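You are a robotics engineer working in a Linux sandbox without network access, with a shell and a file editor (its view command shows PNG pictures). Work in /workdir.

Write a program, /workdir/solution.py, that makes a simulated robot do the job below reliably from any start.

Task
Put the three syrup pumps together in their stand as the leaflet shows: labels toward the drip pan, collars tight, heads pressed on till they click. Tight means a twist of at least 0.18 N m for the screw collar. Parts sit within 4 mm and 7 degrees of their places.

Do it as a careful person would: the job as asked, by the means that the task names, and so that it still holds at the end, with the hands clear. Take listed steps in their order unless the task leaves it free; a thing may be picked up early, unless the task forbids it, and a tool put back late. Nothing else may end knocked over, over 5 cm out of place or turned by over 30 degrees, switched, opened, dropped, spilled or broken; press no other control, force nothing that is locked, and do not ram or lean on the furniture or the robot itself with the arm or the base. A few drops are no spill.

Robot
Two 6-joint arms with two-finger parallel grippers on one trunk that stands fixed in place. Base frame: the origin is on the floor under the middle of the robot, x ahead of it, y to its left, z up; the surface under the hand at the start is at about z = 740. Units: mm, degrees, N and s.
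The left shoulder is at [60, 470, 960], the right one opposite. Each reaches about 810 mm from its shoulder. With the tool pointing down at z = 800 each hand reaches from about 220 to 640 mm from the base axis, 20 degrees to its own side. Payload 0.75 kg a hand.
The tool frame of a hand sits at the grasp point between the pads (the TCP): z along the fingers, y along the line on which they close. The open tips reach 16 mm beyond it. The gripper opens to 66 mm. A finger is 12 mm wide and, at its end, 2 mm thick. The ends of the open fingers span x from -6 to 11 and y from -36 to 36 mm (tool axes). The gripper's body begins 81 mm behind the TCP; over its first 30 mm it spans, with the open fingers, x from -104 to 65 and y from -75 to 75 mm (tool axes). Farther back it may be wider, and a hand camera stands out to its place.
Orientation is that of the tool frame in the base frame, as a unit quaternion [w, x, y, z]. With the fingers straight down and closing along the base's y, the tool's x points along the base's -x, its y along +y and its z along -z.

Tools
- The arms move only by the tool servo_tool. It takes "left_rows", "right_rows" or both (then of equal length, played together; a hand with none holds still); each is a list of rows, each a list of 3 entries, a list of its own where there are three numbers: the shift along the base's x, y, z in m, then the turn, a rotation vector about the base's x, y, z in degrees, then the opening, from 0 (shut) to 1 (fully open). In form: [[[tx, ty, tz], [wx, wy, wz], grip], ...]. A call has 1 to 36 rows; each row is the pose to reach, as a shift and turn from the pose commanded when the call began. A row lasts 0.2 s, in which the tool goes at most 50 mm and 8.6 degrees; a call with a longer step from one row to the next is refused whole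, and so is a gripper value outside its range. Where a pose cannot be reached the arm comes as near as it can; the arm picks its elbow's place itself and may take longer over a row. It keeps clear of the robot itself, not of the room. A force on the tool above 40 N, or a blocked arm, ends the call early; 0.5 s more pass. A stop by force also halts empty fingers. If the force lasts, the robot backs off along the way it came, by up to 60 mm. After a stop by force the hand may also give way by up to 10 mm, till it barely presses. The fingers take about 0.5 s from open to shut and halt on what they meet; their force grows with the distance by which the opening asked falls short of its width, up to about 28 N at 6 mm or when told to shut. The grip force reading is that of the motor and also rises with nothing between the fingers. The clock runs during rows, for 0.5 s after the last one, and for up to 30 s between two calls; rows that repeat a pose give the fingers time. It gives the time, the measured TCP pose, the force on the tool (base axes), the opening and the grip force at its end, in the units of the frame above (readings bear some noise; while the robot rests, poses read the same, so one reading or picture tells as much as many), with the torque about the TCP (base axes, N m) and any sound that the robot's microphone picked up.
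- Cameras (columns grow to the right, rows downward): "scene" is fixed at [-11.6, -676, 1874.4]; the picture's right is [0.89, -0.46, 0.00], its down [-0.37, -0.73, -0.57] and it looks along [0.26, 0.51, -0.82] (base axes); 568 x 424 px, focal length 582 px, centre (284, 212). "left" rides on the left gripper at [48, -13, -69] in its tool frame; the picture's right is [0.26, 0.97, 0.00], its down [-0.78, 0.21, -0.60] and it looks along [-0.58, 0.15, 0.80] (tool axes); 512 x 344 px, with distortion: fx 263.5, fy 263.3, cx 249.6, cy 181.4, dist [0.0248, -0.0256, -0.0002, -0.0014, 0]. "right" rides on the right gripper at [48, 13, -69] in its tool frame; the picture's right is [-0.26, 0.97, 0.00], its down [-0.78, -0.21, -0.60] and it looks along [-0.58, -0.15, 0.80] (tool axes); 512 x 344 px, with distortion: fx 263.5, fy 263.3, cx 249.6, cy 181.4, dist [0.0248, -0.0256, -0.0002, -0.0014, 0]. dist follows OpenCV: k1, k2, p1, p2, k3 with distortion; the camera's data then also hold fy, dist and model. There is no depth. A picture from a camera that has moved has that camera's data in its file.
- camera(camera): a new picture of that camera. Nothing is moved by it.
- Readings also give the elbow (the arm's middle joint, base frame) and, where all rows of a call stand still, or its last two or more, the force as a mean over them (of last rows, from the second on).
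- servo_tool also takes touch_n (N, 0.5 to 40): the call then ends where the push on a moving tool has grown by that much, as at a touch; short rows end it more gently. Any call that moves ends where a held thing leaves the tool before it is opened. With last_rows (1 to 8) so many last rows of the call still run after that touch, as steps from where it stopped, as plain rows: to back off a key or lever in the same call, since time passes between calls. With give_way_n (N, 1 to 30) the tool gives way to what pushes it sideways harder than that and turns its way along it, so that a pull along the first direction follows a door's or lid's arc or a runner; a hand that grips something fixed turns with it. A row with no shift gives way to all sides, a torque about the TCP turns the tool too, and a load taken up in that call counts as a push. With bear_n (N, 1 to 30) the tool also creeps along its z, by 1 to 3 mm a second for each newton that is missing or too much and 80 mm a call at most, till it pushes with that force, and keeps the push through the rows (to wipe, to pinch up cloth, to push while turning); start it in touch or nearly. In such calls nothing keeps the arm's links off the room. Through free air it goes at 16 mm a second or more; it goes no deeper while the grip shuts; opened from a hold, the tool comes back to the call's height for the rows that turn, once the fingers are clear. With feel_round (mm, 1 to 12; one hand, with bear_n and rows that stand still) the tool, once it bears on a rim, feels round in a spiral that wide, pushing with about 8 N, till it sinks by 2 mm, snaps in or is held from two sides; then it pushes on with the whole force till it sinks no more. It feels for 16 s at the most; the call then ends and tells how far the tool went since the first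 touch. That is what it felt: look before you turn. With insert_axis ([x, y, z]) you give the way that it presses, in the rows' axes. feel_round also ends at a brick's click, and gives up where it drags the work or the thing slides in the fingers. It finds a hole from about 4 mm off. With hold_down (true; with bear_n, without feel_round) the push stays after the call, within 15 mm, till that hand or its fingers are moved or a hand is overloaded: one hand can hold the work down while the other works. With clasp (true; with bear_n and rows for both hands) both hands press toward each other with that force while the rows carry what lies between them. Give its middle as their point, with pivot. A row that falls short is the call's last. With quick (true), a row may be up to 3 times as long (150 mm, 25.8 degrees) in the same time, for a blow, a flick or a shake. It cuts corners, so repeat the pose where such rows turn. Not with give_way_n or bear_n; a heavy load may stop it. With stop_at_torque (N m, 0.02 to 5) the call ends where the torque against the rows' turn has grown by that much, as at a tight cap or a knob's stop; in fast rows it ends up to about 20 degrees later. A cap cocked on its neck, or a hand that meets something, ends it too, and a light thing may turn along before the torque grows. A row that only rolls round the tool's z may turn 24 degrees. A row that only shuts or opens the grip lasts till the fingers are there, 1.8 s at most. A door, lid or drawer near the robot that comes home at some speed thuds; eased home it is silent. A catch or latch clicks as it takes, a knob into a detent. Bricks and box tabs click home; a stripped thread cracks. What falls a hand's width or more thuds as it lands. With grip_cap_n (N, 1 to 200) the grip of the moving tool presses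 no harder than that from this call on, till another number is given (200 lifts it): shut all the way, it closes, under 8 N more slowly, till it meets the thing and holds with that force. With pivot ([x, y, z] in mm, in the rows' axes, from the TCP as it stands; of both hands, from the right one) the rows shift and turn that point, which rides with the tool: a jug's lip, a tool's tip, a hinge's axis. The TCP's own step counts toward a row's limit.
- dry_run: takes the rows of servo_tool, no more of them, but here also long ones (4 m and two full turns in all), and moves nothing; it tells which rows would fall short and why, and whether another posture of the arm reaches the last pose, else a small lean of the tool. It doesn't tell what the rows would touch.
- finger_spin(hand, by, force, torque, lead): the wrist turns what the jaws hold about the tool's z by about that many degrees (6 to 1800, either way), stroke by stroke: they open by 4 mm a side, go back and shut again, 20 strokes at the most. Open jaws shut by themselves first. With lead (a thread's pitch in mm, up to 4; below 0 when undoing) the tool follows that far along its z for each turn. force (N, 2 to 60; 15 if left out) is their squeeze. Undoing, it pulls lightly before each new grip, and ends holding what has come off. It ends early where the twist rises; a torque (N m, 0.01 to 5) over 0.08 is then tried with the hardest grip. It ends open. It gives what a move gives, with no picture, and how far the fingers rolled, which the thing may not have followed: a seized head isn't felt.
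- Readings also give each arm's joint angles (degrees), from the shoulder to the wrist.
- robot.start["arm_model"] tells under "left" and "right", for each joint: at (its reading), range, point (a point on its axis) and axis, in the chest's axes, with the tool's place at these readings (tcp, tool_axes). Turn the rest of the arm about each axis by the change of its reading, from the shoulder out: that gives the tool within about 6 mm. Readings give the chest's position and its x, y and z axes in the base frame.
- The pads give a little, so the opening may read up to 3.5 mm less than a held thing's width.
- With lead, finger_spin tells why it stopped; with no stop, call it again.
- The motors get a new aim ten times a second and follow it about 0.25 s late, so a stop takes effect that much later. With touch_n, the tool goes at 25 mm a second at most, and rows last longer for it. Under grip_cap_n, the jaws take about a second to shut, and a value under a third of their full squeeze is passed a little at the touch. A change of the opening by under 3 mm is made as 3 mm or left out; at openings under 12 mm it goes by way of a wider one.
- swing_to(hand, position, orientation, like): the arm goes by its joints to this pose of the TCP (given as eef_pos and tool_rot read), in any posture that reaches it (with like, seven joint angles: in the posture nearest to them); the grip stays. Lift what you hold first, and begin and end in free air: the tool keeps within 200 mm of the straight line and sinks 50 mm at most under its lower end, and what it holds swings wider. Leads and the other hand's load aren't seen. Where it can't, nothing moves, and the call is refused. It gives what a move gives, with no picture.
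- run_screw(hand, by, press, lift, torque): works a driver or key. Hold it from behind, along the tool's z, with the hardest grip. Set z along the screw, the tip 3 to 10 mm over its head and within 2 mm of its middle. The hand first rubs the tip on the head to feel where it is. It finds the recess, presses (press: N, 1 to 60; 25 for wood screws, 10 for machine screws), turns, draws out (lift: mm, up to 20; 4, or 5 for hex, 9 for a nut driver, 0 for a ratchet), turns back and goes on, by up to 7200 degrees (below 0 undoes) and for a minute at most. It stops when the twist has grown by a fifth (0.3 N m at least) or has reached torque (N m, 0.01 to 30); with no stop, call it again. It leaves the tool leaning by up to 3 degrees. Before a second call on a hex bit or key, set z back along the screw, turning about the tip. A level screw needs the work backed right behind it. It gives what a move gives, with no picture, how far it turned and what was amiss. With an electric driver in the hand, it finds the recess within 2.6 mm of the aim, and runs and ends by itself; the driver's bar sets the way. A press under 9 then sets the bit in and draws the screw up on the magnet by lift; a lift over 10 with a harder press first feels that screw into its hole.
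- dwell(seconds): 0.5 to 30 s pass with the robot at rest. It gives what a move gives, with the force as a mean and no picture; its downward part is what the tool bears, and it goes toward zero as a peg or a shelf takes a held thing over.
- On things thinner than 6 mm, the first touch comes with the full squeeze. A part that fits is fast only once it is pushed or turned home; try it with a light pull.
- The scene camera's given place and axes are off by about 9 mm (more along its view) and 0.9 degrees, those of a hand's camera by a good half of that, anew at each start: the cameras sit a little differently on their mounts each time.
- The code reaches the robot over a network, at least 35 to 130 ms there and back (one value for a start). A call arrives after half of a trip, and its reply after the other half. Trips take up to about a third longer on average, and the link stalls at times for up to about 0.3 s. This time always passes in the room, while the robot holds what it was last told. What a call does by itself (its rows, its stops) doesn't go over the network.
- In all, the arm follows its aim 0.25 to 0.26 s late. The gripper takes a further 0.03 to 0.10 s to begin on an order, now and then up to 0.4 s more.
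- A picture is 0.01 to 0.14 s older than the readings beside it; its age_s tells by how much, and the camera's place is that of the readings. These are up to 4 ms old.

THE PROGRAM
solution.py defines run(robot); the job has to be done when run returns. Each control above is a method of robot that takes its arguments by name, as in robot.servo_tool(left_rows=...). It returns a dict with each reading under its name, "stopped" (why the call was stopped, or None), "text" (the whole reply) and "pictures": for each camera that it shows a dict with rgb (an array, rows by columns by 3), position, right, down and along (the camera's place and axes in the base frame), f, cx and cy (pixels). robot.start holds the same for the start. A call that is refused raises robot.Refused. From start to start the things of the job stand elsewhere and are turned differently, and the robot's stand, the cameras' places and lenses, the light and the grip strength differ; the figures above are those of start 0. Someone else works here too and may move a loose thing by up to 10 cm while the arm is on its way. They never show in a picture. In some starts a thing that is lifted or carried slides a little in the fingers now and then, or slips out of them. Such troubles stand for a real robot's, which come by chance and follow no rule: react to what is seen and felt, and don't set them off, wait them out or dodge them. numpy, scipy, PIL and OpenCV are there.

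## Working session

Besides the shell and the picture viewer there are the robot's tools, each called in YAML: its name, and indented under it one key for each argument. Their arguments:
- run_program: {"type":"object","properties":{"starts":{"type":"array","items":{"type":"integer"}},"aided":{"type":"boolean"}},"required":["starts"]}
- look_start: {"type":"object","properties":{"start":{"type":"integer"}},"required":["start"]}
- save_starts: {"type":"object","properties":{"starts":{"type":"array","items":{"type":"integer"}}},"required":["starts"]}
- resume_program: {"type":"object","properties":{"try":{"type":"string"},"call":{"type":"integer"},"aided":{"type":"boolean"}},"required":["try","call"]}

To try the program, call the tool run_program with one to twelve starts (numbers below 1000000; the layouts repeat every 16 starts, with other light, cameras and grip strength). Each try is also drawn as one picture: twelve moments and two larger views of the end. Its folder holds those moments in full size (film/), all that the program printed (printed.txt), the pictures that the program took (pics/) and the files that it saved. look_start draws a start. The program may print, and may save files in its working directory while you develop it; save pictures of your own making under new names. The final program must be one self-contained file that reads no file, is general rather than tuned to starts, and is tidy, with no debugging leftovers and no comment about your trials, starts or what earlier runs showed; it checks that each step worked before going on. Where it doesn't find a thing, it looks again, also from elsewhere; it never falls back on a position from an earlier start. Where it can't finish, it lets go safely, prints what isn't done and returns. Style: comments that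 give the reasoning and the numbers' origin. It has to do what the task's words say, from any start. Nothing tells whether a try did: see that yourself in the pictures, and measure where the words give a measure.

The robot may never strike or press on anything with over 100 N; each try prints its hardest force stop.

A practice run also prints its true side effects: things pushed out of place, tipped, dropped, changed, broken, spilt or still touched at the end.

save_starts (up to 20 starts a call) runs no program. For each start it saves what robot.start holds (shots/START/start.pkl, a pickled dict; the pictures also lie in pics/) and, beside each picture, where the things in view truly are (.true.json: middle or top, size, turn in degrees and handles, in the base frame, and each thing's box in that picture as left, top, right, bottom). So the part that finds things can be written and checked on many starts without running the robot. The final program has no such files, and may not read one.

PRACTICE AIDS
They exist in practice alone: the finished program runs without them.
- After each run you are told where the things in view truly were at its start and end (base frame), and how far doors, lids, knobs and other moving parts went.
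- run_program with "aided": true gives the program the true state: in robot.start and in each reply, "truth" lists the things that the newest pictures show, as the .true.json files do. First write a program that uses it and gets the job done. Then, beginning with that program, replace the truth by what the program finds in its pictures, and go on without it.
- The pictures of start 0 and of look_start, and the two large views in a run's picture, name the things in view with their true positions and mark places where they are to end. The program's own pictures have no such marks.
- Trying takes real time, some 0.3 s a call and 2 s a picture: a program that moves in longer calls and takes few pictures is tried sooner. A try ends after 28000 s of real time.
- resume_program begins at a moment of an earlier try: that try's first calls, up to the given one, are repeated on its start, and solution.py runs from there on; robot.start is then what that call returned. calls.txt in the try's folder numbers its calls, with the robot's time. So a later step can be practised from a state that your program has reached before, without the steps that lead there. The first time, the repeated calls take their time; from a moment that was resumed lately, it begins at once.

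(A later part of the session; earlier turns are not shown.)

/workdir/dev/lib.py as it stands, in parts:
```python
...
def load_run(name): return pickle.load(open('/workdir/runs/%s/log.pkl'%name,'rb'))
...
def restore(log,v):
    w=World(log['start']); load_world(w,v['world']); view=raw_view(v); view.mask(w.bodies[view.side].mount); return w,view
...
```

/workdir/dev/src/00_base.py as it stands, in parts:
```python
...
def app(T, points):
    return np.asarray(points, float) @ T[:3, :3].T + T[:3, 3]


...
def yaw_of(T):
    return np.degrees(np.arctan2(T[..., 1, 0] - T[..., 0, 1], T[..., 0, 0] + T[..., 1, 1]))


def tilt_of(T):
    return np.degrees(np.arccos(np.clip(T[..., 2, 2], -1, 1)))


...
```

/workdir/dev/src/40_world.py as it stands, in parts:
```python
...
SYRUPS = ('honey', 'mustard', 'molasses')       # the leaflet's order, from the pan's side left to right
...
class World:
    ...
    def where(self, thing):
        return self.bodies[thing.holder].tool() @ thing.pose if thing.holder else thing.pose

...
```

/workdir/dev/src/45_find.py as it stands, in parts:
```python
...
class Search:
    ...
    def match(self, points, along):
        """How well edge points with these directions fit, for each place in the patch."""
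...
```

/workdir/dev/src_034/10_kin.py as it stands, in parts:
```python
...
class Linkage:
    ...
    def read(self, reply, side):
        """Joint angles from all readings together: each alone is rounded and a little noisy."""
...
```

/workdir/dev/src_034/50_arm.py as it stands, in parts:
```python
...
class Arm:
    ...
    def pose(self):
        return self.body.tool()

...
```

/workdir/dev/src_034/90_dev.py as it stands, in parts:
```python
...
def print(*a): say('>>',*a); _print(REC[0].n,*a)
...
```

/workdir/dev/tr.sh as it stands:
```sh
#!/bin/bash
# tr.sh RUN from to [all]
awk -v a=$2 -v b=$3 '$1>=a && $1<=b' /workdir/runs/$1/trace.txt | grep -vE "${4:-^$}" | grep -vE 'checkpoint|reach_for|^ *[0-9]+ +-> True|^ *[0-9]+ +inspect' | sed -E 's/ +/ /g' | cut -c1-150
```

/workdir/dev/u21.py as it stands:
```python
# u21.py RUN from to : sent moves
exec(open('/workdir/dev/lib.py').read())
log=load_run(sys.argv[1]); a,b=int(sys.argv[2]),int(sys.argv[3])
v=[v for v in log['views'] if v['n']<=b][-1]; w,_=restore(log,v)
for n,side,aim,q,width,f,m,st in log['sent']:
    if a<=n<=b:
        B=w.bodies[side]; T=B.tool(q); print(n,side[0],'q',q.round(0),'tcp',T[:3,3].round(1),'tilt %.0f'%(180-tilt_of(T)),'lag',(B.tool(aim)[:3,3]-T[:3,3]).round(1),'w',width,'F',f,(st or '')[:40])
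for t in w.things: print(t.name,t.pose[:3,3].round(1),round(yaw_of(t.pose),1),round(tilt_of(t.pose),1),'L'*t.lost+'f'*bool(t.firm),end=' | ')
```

```bash
cd /workdir/dev; python u21.py 034_start52 303 313 | head -9 | cut -c1-170; echo;  ./tr.sh 034_start61 150 235 'zzz' | grep -v height | cut -c1-150 | head -30; python - <<'EOF'
exec(open('/workdir/dev/lib.py').read())
log=load_run('034_start61'); 
for i,v in enumerate(log['views']):
    if 165<=v['n']<=256:
      for t in v['truth']:
        if 'molas' in t['name']:
            w,_=restore(log,v); P=w.where(w.things[7]); st=[x for x in v['truth'] if 'stand' in x['name']]
            print(i,v['n'],t['centre'],t['yaw'],t['tilt'],'| believed',app(P,(0,0,45)).round(),round(yaw_of(P)),round(tilt_of(P)),'w',v['width'],'| stand',st and (st[0]['centre'],st[0]['yaw']),w.things[0].pose[:2,3].round())
EOF
```

```text
303 l q [  1. -16. 113.  -3.  81.   4.] tcp [ 332.6  470.7 1027.7] tilt 0 lag [-0.8  0.3  3. ] w 65.9 F [3.5, 1.3, 1.0] 
304 r q [30. 39. 69. -1. 36. -1.] tcp [ 607.8 -144.5  901.9] tilt 36 lag [ 3.   4.2 13.3] w 65.9 F [-5.1, -4.1, 0.9] 
306 r q [30. 41. 70. -0. 33. -1.] tcp [ 608.4 -142.8  880.7] tilt 37 lag [1.6 2.7 7. ] w 28.9 F [0.3, -0.3, 1.5] 
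308 r q [30. 42. 71. -0. 31. -1.] tcp [ 608.9 -142.3  863.6] tilt 37 lag [2.2 1.5 6.6] w 28.9 F [1.4, 1.0, 2.8] 
309 r q [30. 43. 72. -1. 30. -1.] tcp [ 610.7 -145.5  857.6] tilt 37 lag [ 3.6 -0.6  5.8] w 28.9 F [1.9, 1.0, 1.9] 
310 r q [30. 43. 72. -1. 30. -0.] tcp [ 608.7 -143.9  854.5] tilt 37 lag [ 5.  -1.2  8.1] w 28.9 F [-0.9, -0.5, 2.0] 
311 r q [30. 43. 72. -1. 30. -0.] tcp [ 608.7 -143.5  854.3] tilt 37 lag [ 5.1  1.8 17.6] w 28.9 F [3.4, 2.8, 0.7] 
312 r q [30. 43. 72. -1. 30. -0.] tcp [ 608.2 -143.7  854.2] tilt 36 lag [ 5.6  2.  17.7] w 23.7 F [0.7, 0.3, -0.3] 
313 l q [  1. -16. 113.  -2.  81.   3.] tcp [ 331.4  471.2 1027.2] tilt 0 lag [ 0.5 -0.2  3.5] w 65.9 F [1.4, -0.5, 0.1] 

 150 see 48 l mola7:0.96
 152 see 49 l mola7:1.02
 158 see 50 l mola7*:1.06
 158 insert left stand0 <78 30 8 y0 t0>
 160 see 51 l stan0:1.01 mola7*:1.06
 162 see 52 l stan0:1.02 mola7*:1.09
 168 see 53 l stan0:0.92 must6:1.16 mola7*:1.05
 177 see 54 l stan0:0.96 must6:1.11 mola7*:0.99
 182 see 55 l stan0:0.91 must6:0.99 mola7*:0.89
 187 see 56 l stan0:0.95 must6:0.97 mola7*:0.98
 193 see 57 l stan0:0.91 mola7*:1.04
 201 see 58 l stan0:0.87 mola7*:0.93
 210 see 59 l stan0:0.87 must6:1.15 mola7*:0.88
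 217 see 60 l stan0:0.88 must6:1.02 mola7*:0.74
 226 see 61 l stan0:0.89 mola7*:0.87
 234 >> trying again: the molasses does not go in
 234 withdraw
53 168 [327.0, 125.0, 839.0] 178.0 4 | believed [333. 123. 838.] 177 0 w 26.5 | stand ([408.0, 153.0, 767.0], 178.0) [410. 152.]
54 177 [324.0, 127.0, 837.0] 178.0 5 | believed [330. 125. 836.] 177 0 w 26.5 | stand ([408.0, 153.0, 767.0], 178.0) [410. 152.]
55 182 [322.0, 128.0, 838.0] 178.0 6 | believed [330. 125. 837.] 177 1 w 26.5 | stand ([408.0, 153.0, 767.0], 178.0) [410. 152.]
56 187 [322.0, 130.0, 837.0] 178.0 6 | believed [329. 127. 836.] 177 1 w 26.5 | stand ([408.0, 153.0, 767.0], 178.0) [410. 152.]
57 193 [323.0, 129.0, 838.0] 178.0 9 | believed [331. 125. 838.] 178 0 w 26.5 | stand ([408.0, 153.0, 767.0], 178.0) [410. 152.]
58 201 [321.0, 131.0, 838.0] 178.0 12 | believed [330. 126. 838.] 178 0 w 26.5 | stand ([408.0, 153.0, 767.0], 178.0) [410. 152.]
59 210 [319.0, 132.0, 837.0] 178.0 16 | believed [329. 124. 837.] 178 0 w 26.5 | stand ([408.0, 153.0, 767.0], 178.0) [410. 152.]
60 217 [318.0, 133.0, 839.0] 177.0 19 | believed [329. 125. 839.] 177 0 w 26.5 | stand ([408.0, 153.0, 767.0], 178.0) [410. 152.]
61 226 [317.0, 136.0, 837.0] 177.0 24 | believed [330. 126. 835.] 178 0 w 26.5 | stand ([408.0, 153.0, 767.0], 178.0) [410. 152.]
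62 239 [308.0, 471.0, 988.0] -135.0 26 | believed [327. 475. 983.] -138 8 w 66.0 | stand ([408.0, 153.0, 767.0], 178.0) [410. 152.]
63 241 [308.0, 471.0, 988.0] -135.0 26 | believed [327. 475. 983.] -138 8 w 66.0 | stand ([408.0, 153.0, 767.0], 178.0) [410. 152.]
64 245 [374.0, 468.0, 828.0] -148.0 30 | believed [393. 468. 821.] -150 0 w 26.2 | stand ([408.0, 153.0, 767.0], 178.0) [410. 151.]
65 252 [351.0, 484.0, 795.0] -177.0 0 | believed [395. 470. 796.] -150 1 w 66.0 | stand ([408.0, 153.0, 767.0], 178.0) [410. 151.]
66 254 [351.0, 484.0, 795.0] -177.0 0 | believed [395. 470. 796.] -150 1 w 66.0 | stand ([408.0, 153.0, 767.0], 178.0) [410. 151.]
67 256 [351.0, 484.0, 795.0] -177.0 0 | believed [395. 470. 796.] -150 1 w 66.0 | stand ([408.0, 153.0, 767.0], 178.0) [410. 151.]
```

```bash
cd /workdir/dev; ./tr.sh 034_start61 158 178 'see' | cut -c1-150; python - <<'EOF'
exec(open('/workdir/dev/lib.py').read())
import re,collections
log=load_run('034_start61'); 
for i,v in enumerate(log['views']):
    if 152<=v['n']<=170:
      for t in v['truth']:
        if 'molas' in t['name']:
            w,_=restore(log,v); P=w.where(w.things[7])
            print(i,v['n'],t['centre'],t['yaw'],t['tilt'],'| believed',app(P,(0,0,45)).round(),round(yaw_of(P)),round(tilt_of(P)),'w',v['width'])
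C=collections.defaultdict(list)
for f in sorted(glob.glob('/workdir/runs/03[0-4]_*/trace.txt')):
    cur=None
    for l in open(f):
        if re.match(r'\s*\d+\s+insert ',l): cur=dict(n=0,kind=None)
        elif cur is not None:
            m=re.match(r'\s*\d+\s+see \d+ \w .*?(\w+?)\d+\*',l)
            m2=re.match(r'\s*\d+\s+height ([a-z]+)',l)
            if m: cur['n']+=1
            if m2: cur['kind']='bottle' if m2[1] in SYRUPS else m2[1]
            if re.match(r'\s*\d+\s+(let_go|press) ',l): C[cur['kind']].append(cur['n']-1); cur=None
            elif 'trying again' in l: C[cur['kind']].append('x%d'%(cur['n']-1)); cur=None
for k in C: print(k,sorted(collections.Counter(map(str,C[k])).items()))
EOF
```

```text
 158 insert left stand0 <78 30 8 y0 t0>
 166 height molasses7 -> 24.29
 166 height molasses7 -> 24.29
 175 height molasses7 -> 23.47
 175 height molasses7 -> 23.47
49 152 [379.0, 563.0, 795.0] -113.0 0 | believed [383. 562. 795.] -113 0 w 42.2
50 158 [378.0, 562.0, 824.0] -113.0 0 | believed [382. 561. 824.] -113 1 w 26.5
51 160 [324.0, 126.0, 849.0] 178.0 3 | believed [330. 124. 849.] 177 0 w 26.5
52 162 [325.0, 127.0, 840.0] 178.0 3 | believed [330. 126. 840.] 177 0 w 26.5
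53 168 [327.0, 125.0, 839.0] 178.0 4 | believed [333. 123. 838.] 177 0 w 26.5
bottle [('1', 120), ('2', 11), ('3', 3), ('4', 2), ('5', 1), ('7', 2), ('x10', 7), ('x4', 1), ('x6', 1), ('x8', 1)]
None [('-1', 36), ('0', 15), ('x-1', 16), ('x2', 1)]
grate [('1', 46), ('2', 3), ('3', 1), ('4', 1), ('6', 1), ('7', 1), ('x10', 2)]
pump [('1', 132)]
collar [('1', 92), ('2', 34), ('3', 9), ('4', 2), ('5', 1), ('7', 1), ('x3', 1), ('x5', 1)]
head [('1', 61), ('2', 42), ('3', 14), ('4', 3), ('5', 2), ('6', 1), ('8', 1), ('9', 1), ('x11', 1)]
```

```bash
cd /workdir; ls; ls dev dev/src; wc -l dev/src/*.py; cat dev/build.sh
```

```text
dev
pics
runs
shots
solution.py
start0
dev:
a_fric.py
a_fric2.py
a_fric3.py
b3.py
base.py
blind.py
blind0.py
blind2.py
blind_head.py
build.sh
c1.py
cal1.pkl
cal6.pkl
cal8.pkl
camT.pkl
camT2.pkl
close.pkl
cmp.py
cp.py
e1.py
e2.py
e3.py
ed.py
eng.py
f1.py
f2.py
fin.py
g1.py
g2.py
g3.py
held.py
held2.py
hook.py
lib.py
m1.py
m2.py
m_left0.png
m_left1.png
m_right0.png
m_right1.png
m_scene0.png
m_scene1.png
mont.py
o1
o2
s1.py
show.py
smoke.py
src
src_029
src_030
src_031
src_033
src_034
src_old
surv.py
t1.py
t10.py
t2.py
t3.py
t4.py
t5.py
t6.py
t7.py
t8.py
t9.py
tr.sh
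tru.py
u1.py
u10.py
u11.py
u12.py
u13.py
u14.py
u15.py
u16.py
u17.py
u18.py
u19.py
u2.py
u20.py
u21.py
u22.py
u23.py
u24.py
u25.py
u26.py
u27.py
u3.py
u4.py
u5.py
u6.py
u7.py
u8.py
u9.py
v.png
v1.png
v1.py
v2.png
v2.py
v3.py
v4.py
v5.py
v6.py
w1.py
w2.py
w3.py
w4.py
w5.py
x1.py
x2.py
x3.py
x4.py
x5.py
x6.py
x7.py
x_fric.py
x_n.py
xc.py
zoom.py

dev/src:
00_base.py
10_kin.py
20_shapes.py
30_view.py
40_world.py
45_find.py
50_arm.py
60_plan.py
70_move.py
72_look.py
74_handle.py
76_stand.py
80_job.py
90_dev.py
   104 dev/src/00_base.py
    63 dev/src/10_kin.py
   289 dev/src/20_shapes.py
   205 dev/src/30_view.py
   340 dev/src/40_world.py
   170 dev/src/45_find.py
   156 dev/src/50_arm.py
   118 dev/src/60_plan.py
    65 dev/src/70_move.py
   204 dev/src/72_look.py
   261 dev/src/74_handle.py
   144 dev/src/76_stand.py
   331 dev/src/80_job.py
   123 dev/src/90_dev.py
  2573 total
#!/bin/bash
cd /workdir; cat dev/src/[0-9]*.py "$@" > solution.py; python -c "compile(open('solution.py').read(),'s','exec')"
```

```bash
cd /workdir/dev/src; cat 00_base.py 10_kin.py 20_shapes.py
```

```text
import itertools

import cv2
import numpy as np
from scipy.linalg import block_diag, eigvalsh
from scipy.spatial.transform import Rotation

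# --------------------------------------------------------------------------------------
# Poses: 4 x 4 matrices in mm; turns are rotation vectors in degrees
# --------------------------------------------------------------------------------------
UP = np.array([0., 0., 1.])


def rot(turn):
    return cv2.Rodrigues(np.radians(np.asarray(turn, float)))[0]


def turn_of(R):
    return np.degrees(Rotation.from_matrix(R[..., :3, :3]).as_rotvec())


def spin(axis, degrees):
    """Poses that turn about a coordinate axis (0, 1, 2), one for each angle."""
    a = np.radians(np.asarray(degrees, float))
    T = np.zeros(a.shape + (4, 4)) + np.eye(4)
    i, j = (axis + 1) % 3, (axis + 2) % 3
    T[..., i, i] = T[..., j, j] = np.cos(a)
    T[..., j, i], T[..., i, j] = np.sin(a), -np.sin(a)
    return T


def frame(place=(0, 0, 0), R=None):
    T = np.eye(4)
    T[:3, 3] = place
    if R is not None:
        T[:3, :3] = R
    return T


def upright(x, y, z, yaw=0.):
    return frame((x, y, z)) @ spin(2, yaw)


def inv(T):
    return np.linalg.inv(T)


def app(T, points):
    return np.asarray(points, float) @ T[:3, :3].T + T[:3, 3]


def shifted(T, by):
    T = T.copy()
    T[..., :3, 3] += by
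    return T


def raised(T, by):
    return shifted(T, UP * by)


def nudge(T, d):
    """The pose shifted by d[:3] and turned by d[3:] about its own origin (base axes)."""
    return frame(T[:3, 3] + d[:3], rot(d[3:]) @ T[:3, :3])


def gap(A, B):
    """What nudges B onto A."""
    return np.r_[A[:3, 3] - B[:3, 3], turn_of(A[:3, :3] @ B[:3, :3].T)]


def norm(v):
    return np.linalg.norm(v, axis=-1)


def unit(v):
    return v / np.maximum(norm(v), 1e-9)[..., None]


def wrap(degrees, period=360.):
    return (degrees + period / 2) % period - period / 2


def yaw_of(T):
    return np.degrees(np.arctan2(T[..., 1, 0] - T[..., 0, 1], T[..., 0, 0] + T[..., 1, 1]))


def tilt_of(T):
    return np.degrees(np.arccos(np.clip(T[..., 2, 2], -1, 1)))


def lattice(*axes):
    return np.stack(np.meshgrid(*axes, indexing='ij'), -1).reshape(-1, len(axes))


def carry(offset):
    """How a small shift and turn about one point shows at a point that lies `offset` from it."""
    M = np.eye(6)
    M[:3, 3:] = np.radians(np.cross(np.eye(3), offset).T)
    return M


class Trouble(Exception):
    """A step did not work out; the caller looks again and tries anew, or gives up."""


# --------------------------------------------------------------------------------------
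# Arm geometry
# --------------------------------------------------------------------------------------
class Linkage:
    """Waist, shoulder, elbow and a wrist whose three axes meet, as robot.start describes them.

    The left arm mirrors the right one; its signs are flipped so that one set of formulas serves.
    """
    JOINTS = [0, 1, 3, 4, 5, 6]     # the third of the seven readings is no joint

    def __init__(self, start, side):
        model = start['arm_model'][side]
        points = np.array(model['point'])[self.JOINTS]
        way = np.sign(model['axis'][0][2])
        self.signs = np.array([way, 1, 1, way, 1, way])
        self.range = np.sort(np.array(model['range'])[self.JOINTS] * self.signs[:, None], axis=1)
        self.shoulder = points[1] + start['chest position']
        upper = points[2] - points[1]
        self.lengths = norm(np.array([upper, points[4] - points[2], model['tcp'] - points[4]]))
        heading = spin(2, way * model['at'][0])[:3, 0]
        self.crook = np.degrees(np.arctan2(upper @ heading, upper[2])) - model['at'][1]

    def forward(self, q):
        """Tool pose, and a point on each joint's axis with that axis."""
        waist = frame(self.shoulder) @ spin(2, q[0])
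        elbow = waist @ spin(1, q[1] + self.crook) @ frame(UP * self.lengths[0]) @ spin(1, q[2] - self.crook)
        wrist = elbow @ frame(UP * self.lengths[1]) @ spin(2, q[3])
        tool = wrist @ spin(1, q[4]) @ spin(2, q[5]) @ frame(UP * self.lengths[2])
        links = np.array([waist, waist, elbow, wrist, wrist, tool])
        return tool, links[:, :3, 3], links[np.arange(6), :3, [2, 1, 1, 2, 1, 2]]

    def jacobian(self, q, at=None):
        """Shift (mm) and turn (degrees) of the hand at a point, per degree of each joint."""
        tool, points, axes = self.forward(q)
        at = tool[:3, 3] if at is None else at
        return np.vstack([np.radians(np.cross(axes, at - points)).T, axes.T])

    def inverse(self, T):
        """Joint angles with the elbow up and the wrist bent down; a straight elbow if too far."""
        a, b, c = self.lengths
        w = T[..., :3, 3] - c * T[..., :3, 2] - self.shoulder
        q0 = np.degrees(np.arctan2(w[..., 1], w[..., 0]))
        bend = np.arccos(np.clip(((w * w).sum(-1) - a * a - b * b) / (2 * a * b), -1, 1))
        lean = np.arctan2(norm(w[..., :2]), w[..., 2]) - np.arctan2(b * np.sin(bend), a + b * np.cos(bend))
        q1, q2 = np.degrees(lean) - self.crook, np.degrees(bend) + self.crook
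        W = spin(1, -q1 - q2) @ spin(2, -q0) @ T
        q3 = np.degrees(np.arctan2(W[..., 1, 2], W[..., 0, 2]))
        q5 = np.degrees(np.arctan2(W[..., 2, 1], -W[..., 2, 0]))
        return np.stack([q0, q1, q2, q3, tilt_of(W), q5], -1)

    def read(self, reply, side):
        """Joint angles from all readings together: each alone is rounded and a little noisy."""
        q = np.array(reply[side + '_joint angles'])[self.JOINTS] * self.signs
        tool, points, axes = self.forward(q)
        w, x, y, z = reply[side + '_tool_rot']
        read = frame(reply[side + '_eef_pos'], Rotation.from_quat([x, y, z, w]).as_matrix())
        elbow = self.jacobian(q, points[2])[:3] * [1, 1, 0, 0, 0, 0]
        noise = np.repeat([.04, .04, .2, .06, .2], 3)
        A = np.vstack([np.eye(6), self.jacobian(q), elbow]) / noise[:, None]
        b = np.r_[np.zeros(6), gap(read, tool), reply[side + '_elbow'] - points[2]] / noise
        return q + np.linalg.lstsq(A, b, rcond=None)[0]


# --------------------------------------------------------------------------------------
# The parts: sizes in mm from close-up pictures, z from the foot, the front toward -y
# --------------------------------------------------------------------------------------
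class Shape:
    """The edges that show in a picture, and the solids that hide things or stand in the way."""

    def __init__(self, step, crisp=1., round=False, uneven=1.):
        """`step` is the spacing of the edge points, and `crisp` the share of them that a picture usually shows.

        That share may be lower by `uneven` among the edges of any one direction.
        """
        self.step, self.crisp, self.round, self.uneven = step, crisp, round, uneven
        self.rows, self.boxes, self.cylinders = [], [], []

    def edge(self, points, along, radius=0., out=(0, 0, 0), side=0, faced=False):
        """A rounded edge is given by its core line, its radius and the way that it faces."""
        ones = np.ones((len(points), 1))
        self.rows.append(np.c_[points, along * ones, out * ones, ones * [radius, side, faced, len(self.rows)]])

    def line(self, a, b, *rounding):
        a, b = np.array(a, float), np.array(b, float)
        n = max(2, int(norm(b - a) / self.step))
        self.edge(a + np.outer((np.arange(n) + .5) / n, b - a), unit(b - a), *rounding)

    def rod(self, a, b, radius):
        for side in (-1, 1):
            self.line(a, b, radius, (0, 0, 0), side)

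    def ring(self, r, z, rounded=0., up=1):
        n = max(6, int(2 * r / self.step))
        for third in range(3):
            R = spin(2, (np.arange(n) / n + third) * 120)[:, :3, :3]
            self.edge(R @ [r - rounded, 0, z - up * rounded], R[:, :, 1], rounded, R @ unit(np.array([1., 0, up])))

    def rectangle(self, a, b, z, x=0, y=0, cut=0, rounded=0., out=1, up=1, faced=False):
        """A wall's top or foot. A faced one shows only while the wall does, as like meets like."""
        a, b, z = a - out * rounded, b - out * rounded, z - up * rounded
        for g in (-1, 1):
            for p, q, way in (((cut - a, g * b), (a - cut, g * b), (0, g)), ((g * a, cut - b), (g * a, b - cut), (g, 0))):
                facing = unit(np.r_[np.multiply(way, out), 0 if faced else up])
                self.line(np.r_[p, z] + (x, y, 0), np.r_[q, z] + (x, y, 0), rounded, facing, 0, faced)

    def solid(self, a, b, z0, z1, x=0, y=0):
        self.boxes.append([[x - a, y - b, z0], [x + a, y + b, z1]])

    def posts(self, a, b, z0, z1, x=0, y=0):
        for g, h in ((-1, -1), (-1, 1), (1, -1), (1, 1)):
            self.line((x + g * a, y + h * b, z0), (x + g * a, y + h * b, z1))

    def block(self, a, b, z0, z1, x=0, y=0):
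        self.solid(a, b, z0, z1, x, y)
        self.posts(a, b, z0, z1, x, y)
        self.rectangle(a, b, z0, x, y)
        self.rectangle(a, b, z1, x, y)

    def walls(self, a, b, thick, z0, z1, x=0, y=0):
        for g in (-1, 1):
            self.solid(thick / 2, b + thick, z0, z1, x + g * (a + thick / 2), y)
            self.solid(a + thick, thick / 2, z0, z1, x, y + g * (b + thick / 2))

    def column(self, r, z0, z1):
        self.cylinders.append((r, z0, z1))
        self.rod((0, 0, z0 + 1), (0, 0, z1 - 1), r)

    def done(self):
        self.rows = np.vstack(self.rows)
        self.boxes = np.array(self.boxes, float).reshape(-1, 2, 3)
        skin = [lattice(*(np.linspace(a, b, int((b - a) / 20) + 2) for a, b in box.T)) for box in self.boxes]
        for r, z0, z1 in self.cylinders:
            rim = spin(2, np.arange(8) * 45)[:, :3, 0] * r
            skin += [rim + UP * z for z in np.linspace(z0, z1, int((z1 - z0) / 20) + 2)]
        self.skin = np.vstack(skin)     # points on the outside
        self.low, self.high = self.skin.min(0), self.skin.max(0)
        self.middle, self.reach = (self.low + self.high) / 2, norm(self.high - self.low) / 2
        return self

    def outline(self, eye):
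        """Points on the edges that face the eye, their directions and the edge each belongs to."""
        core, along, out = self.rows[:, :3], self.rows[:, 3:6], self.rows[:, 6:9]
        radius, side, faced, group = self.rows[:, 9:].T
        sight = eye - core
        sight -= along * (sight * along).sum(1)[:, None]
        lean = (radius / np.maximum(norm(sight), radius + .1))[:, None]
        across = np.cross(along, unit(sight))
        across *= np.where(side, side, np.sign((across * out).sum(1)))[:, None]
        normal = lean * unit(sight) + np.sqrt(1 - lean ** 2) * across
        # A rounded edge is crisp where it is the silhouette, or nearly so, as a glossy face then mirrors
        # the background; face on, only a tight one shows.
        rim = (side != 0) | ((normal * out).sum(1) > np.where(radius < 2, .7, .35))
        points = core + radius[:, None] * np.where(rim[:, None], normal, out)
        keep = (rim | (radius < 2)) & ((unit(sight) * out).sum(1) > 1.25 * faced - 1.01) & ~self.hides(eye, points)
        return points[keep], along[keep], group[keep].astype(int)

    def hides(self, eye, points, grown=-.3):
        """Which points lie behind the solids, as the eye sees them."""
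        length = norm(points - eye)
        ray = (points - eye) / length[:, None]
        ray[np.abs(ray) < 1e-9] = 1e-9
        a, b = (self.boxes[:, 0, None] - grown - eye) / ray, (self.boxes[:, 1, None] + grown - eye) / ray
        spans = list(zip(np.minimum(a, b).max(2), np.maximum(a, b).min(2)))
        for r, z0, z1 in self.cylinders:
            A, B = (ray[:, :2] ** 2).sum(1), ray[:, :2] @ eye[:2]
            half = np.sqrt(np.maximum(B * B - A * (eye[:2] @ eye[:2] - (r + grown) ** 2), 0))
            a, b = (z0 - grown - eye[2]) / ray[:, 2], (z1 + grown - eye[2]) / ray[:, 2]
            spans.append((np.maximum((-B - half) / A, np.minimum(a, b)), np.minimum((half - B) / A, np.maximum(a, b))))
        return np.any([(near < far) & (near < length - 1.2) & (far > 0) for near, far in spans], axis=0)

    def distance(self, points):
        """From each point to the nearest solid; negative inside."""
        flat = norm(points[..., :2])
        overs = [np.maximum(low - points, points - high) for low, high in self.boxes]
        overs += [np.stack([flat - r, np.maximum(z0 - points[..., 2], points[..., 2] - z1)], -1)
                  for r, z0, z1 in self.cylinders]
        return np.min([norm(np.maximum(o, 0)) + np.minimum(o.max(-1), 0) for o in overs], axis=0)


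TABLE, BOARD = 740., 750.       # heights of the table and of the work board on it
FLOOR, RIM = 8., 34.            # the stand's plate, and the top of its pockets
POCKETS = [(-78, 30), (0, 30), (78, 30)]
PAN_PLACE, PAN_FLOOR = (0, -36), 4.
NECK, FLANGE = 90., 76.         # a pump hangs in the neck by the underside of its flange
# Above the bottle's foot: a collar that rests on the thread, one that is tight, a head that has clicked on.
COLLAR_LOOSE, COLLAR_TIGHT, HEAD_ON = 83., 77., 112.


def stand_shape():
    s = Shape(5., .93)
    s.solid(119.5, 69.5, .5, FLOOR - .5)
    s.rectangle(120, 70, FLOOR, cut=2, rounded=1.5)
    s.rectangle(120, 70, 0, cut=2, rounded=1.5, up=-1)
    for x, y in POCKETS:
        s.walls(25.9, 25.9, 5.8, FLOOR, 33.6, x, y)
        s.rectangle(25.7, 25.7, 33.7, x, y)
        s.rectangle(31.8, 31.8, 33.7, x, y)
        s.posts(31.6, 31.6, FLOOR, RIM, x, y)
    s.walls(96, 24.9, 4.6, FLOOR, 13, *PAN_PLACE)
    for z in (8.4, 13.1):
        s.rectangle(95.9, 24.8, z, *PAN_PLACE, out=-1, faced=True)
        s.rectangle(100.7, 29.6, z, *PAN_PLACE, faced=True)
    return s.done()


def bottle_shape():
    s = Shape(2.5, .85)
    r, half, shoulder = 4., 25., 70.
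    a = half - r
    s.solid(half - 1, half - 1, 1, shoulder - 1)
    for R in spin(2, [0, 90, 180, 270])[:, :3, :3]:
        s.line(R @ [a, a, r], R @ [a, a, shoulder - r], r, R @ [.707, .707, 0])
        s.line(R @ [a, -a, r], R @ [a, a, r], r, R @ [.707, 0, -.707])
        s.line(R @ [a, -a, shoulder - r], R @ [a, a, shoulder - r], r, R @ [.707, 0, .707])
    s.cylinders.append((13, shoulder, NECK))
    s.rod((0, 0, 74), (0, 0, 88), 13.9)     # over the thread
    s.ring(13.1, NECK)
    s.ring(8.2, NECK)
    return s.done()


def pan_shape():
    s = Shape(4., .88)
    s.solid(95, 24, 0, 3.5)
    s.walls(93.2, 22.2, 1.6, 0, 19.3)
    for g in (-1, 1):       # its rim is a bead
        s.rod((-90, g * 23, 19.6), (90, g * 23, 19.6), 1.25)
        s.rod((g * 94, -19, 19.6), (g * 94, 19, 19.6), 1.25)
    s.rectangle(95, 24, 0, cut=4, rounded=1.5, up=-1)
    s.rectangle(93, 22, 4.5, cut=4, out=-1, faced=True)
    return s.done()


def grate_shape():
    s = Shape(3., .88)
    s.solid(90, 19.7, 0, 11.5)
    s.posts(90, 19.7, 0, 11.5)
    s.rectangle(90, 19.7, 11.5)
    for y in (-19.7, 19.7):
        s.line((-90, y, .7), (90, y, .7))
    s.solid(13.6, 5.1, 11.5, 27.8)
    s.posts(13.7, 5.2, 12, 27)
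    s.rectangle(14, 5.5, 28.2, rounded=1.6)
    return s.done()


def pump_shape():
    s = Shape(1.5, .65, round=True)
    s.column(3.1, 0, 58)
    s.column(7.2, 63, FLANGE)
    s.ring(7.3, 63)
    s.cylinders.append((12.8, FLANGE, 78))
    s.ring(12.9, 78.1)
    s.column(6.9, 78, 92)
    s.ring(5.5, 94.3)
    s.column(3.5, 94, 108)
    s.ring(3.5, 108, .4)
    return s.done()


def rack_shape():
    s = Shape(4., .75)
    s.block(85, 22, 76, 84)
    s.block(85, 30, 0, 3.5)
    for x in (-81, 81):
        s.solid(4, 22, 4, 76, x)
        s.posts(4, 22, 4, 76, x)
    return s.done()


def collar_shape():
    s = Shape(1.5, .8, round=True, uneven=.12)      # edge-on, its rings alone would fit any two parallel lines
    s.column(17.9, 0, 18)
    s.ring(18, 0)
    s.ring(17.8, 18)
    s.ring(7.3, 18.4)
    s.ring(14.3, -.4)
    return s.done()


def head_shape():
    s = Shape(1.5, .97)
    s.cylinders += [(12.2, 0, 19.5), (10.5, 19.5, 21.8)]
    s.rod((0, 0, 1), (0, 0, 19), 12.2)
    s.ring(12.2, 0)
    s.ring(12.2, 22, 2.8)
    s.rod((0, -14, 17.1), (0, -44, 17.4), 2.7)
    s.rod((0, -46.5, 15.8), (0, -50, 11.3), 2.6)
    s.solid(2, 20, 15, 19, 0, -32)
    return s.done()


def board_shape():
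    s = Shape(10., .8)
    s.solid(150, 400, -10, 0)
    s.rectangle(150, 400, 0)
    return s.done()


SHAPES = {'stand': stand_shape(), 'bottle': bottle_shape(), 'pan': pan_shape(), 'grate': grate_shape(),
          'pump': pump_shape(), 'rack': rack_shape(), 'collar': collar_shape(), 'head': head_shape(),
          'board': board_shape()}

# The leaflet leans on an easel just behind the board. It is only kept clear of, with room to spare.
EASEL = Shape(100.)
EASEL.block(5, 260, 0, 300)
EASEL.done()
EASEL_PLACE = frame((185, 0, -10)) @ spin(1, 25)

BEAM = Shape(100.)      # the beam that carries the arms, with the margin that the robot keeps from it
BEAM.block(190, 600, 800, 850)
BEAM.done()

WALL = Shape(100.)      # a window sill juts out of the left wall, some 650 mm from the board's middle
WALL.block(500, 50, TABLE, 1400, 400, 685)
WALL.done()

BERTH = Shape(100.)     # the room that a hand needs round a part
BERTH.column(110, -50, 100)
BERTH.done()

# The fingers in the tool frame: a wedge that thickens from its tip up.
TIP = 14.66
PAD = np.array([3., 0., 8.])    # the middle of the pads' lower ends
SECTIONS = np.array([   # height over the tip; x from, to; y from, to (outward from the pad)
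    [0, -1.8, 7.97, .05, 2.47],
    [20, -8.8, 12.1, 1.9, 10.9],
    [42, -16.6, 16.6, 4., 20.2],
    [64, -24.3, 24., 6., 26.],
    [80, -30., 28., 7.5, 36.]])


def finger_edges(width):
    """The three crisp edges of each finger, which tie the camera to the fingertips."""
    s = Shape(1.5)
    (_, back, front, inner, outer), (h, back2, front2, inner2, outer2) = SECTIONS[[0, 2]]
    for g in (-1, 1):
        def at(x, y, height):
            return x, g * (width / 2 + y), TIP - height
        s.line(at(back + 1, inner, 0), at(front - 1, inner, 0))
        s.line(at(front, outer, 0), at(front2, outer2, h))
        s.line(at(back, inner, 0), at(back2, inner2, h))
    s.solid(1, 1, -200, -199)
    return s.done()


def finger_sections(width):
    """Corners of the fingers' cross-sections: finger, section, corner, xyz."""
    return np.array([[[(x, g * (width / 2 + y), TIP - h) for x in (x0, x1) for y in (y0, y1)]
                      for h, x0, x1, y0, y1 in SECTIONS] for g in (-1, 1)])
```

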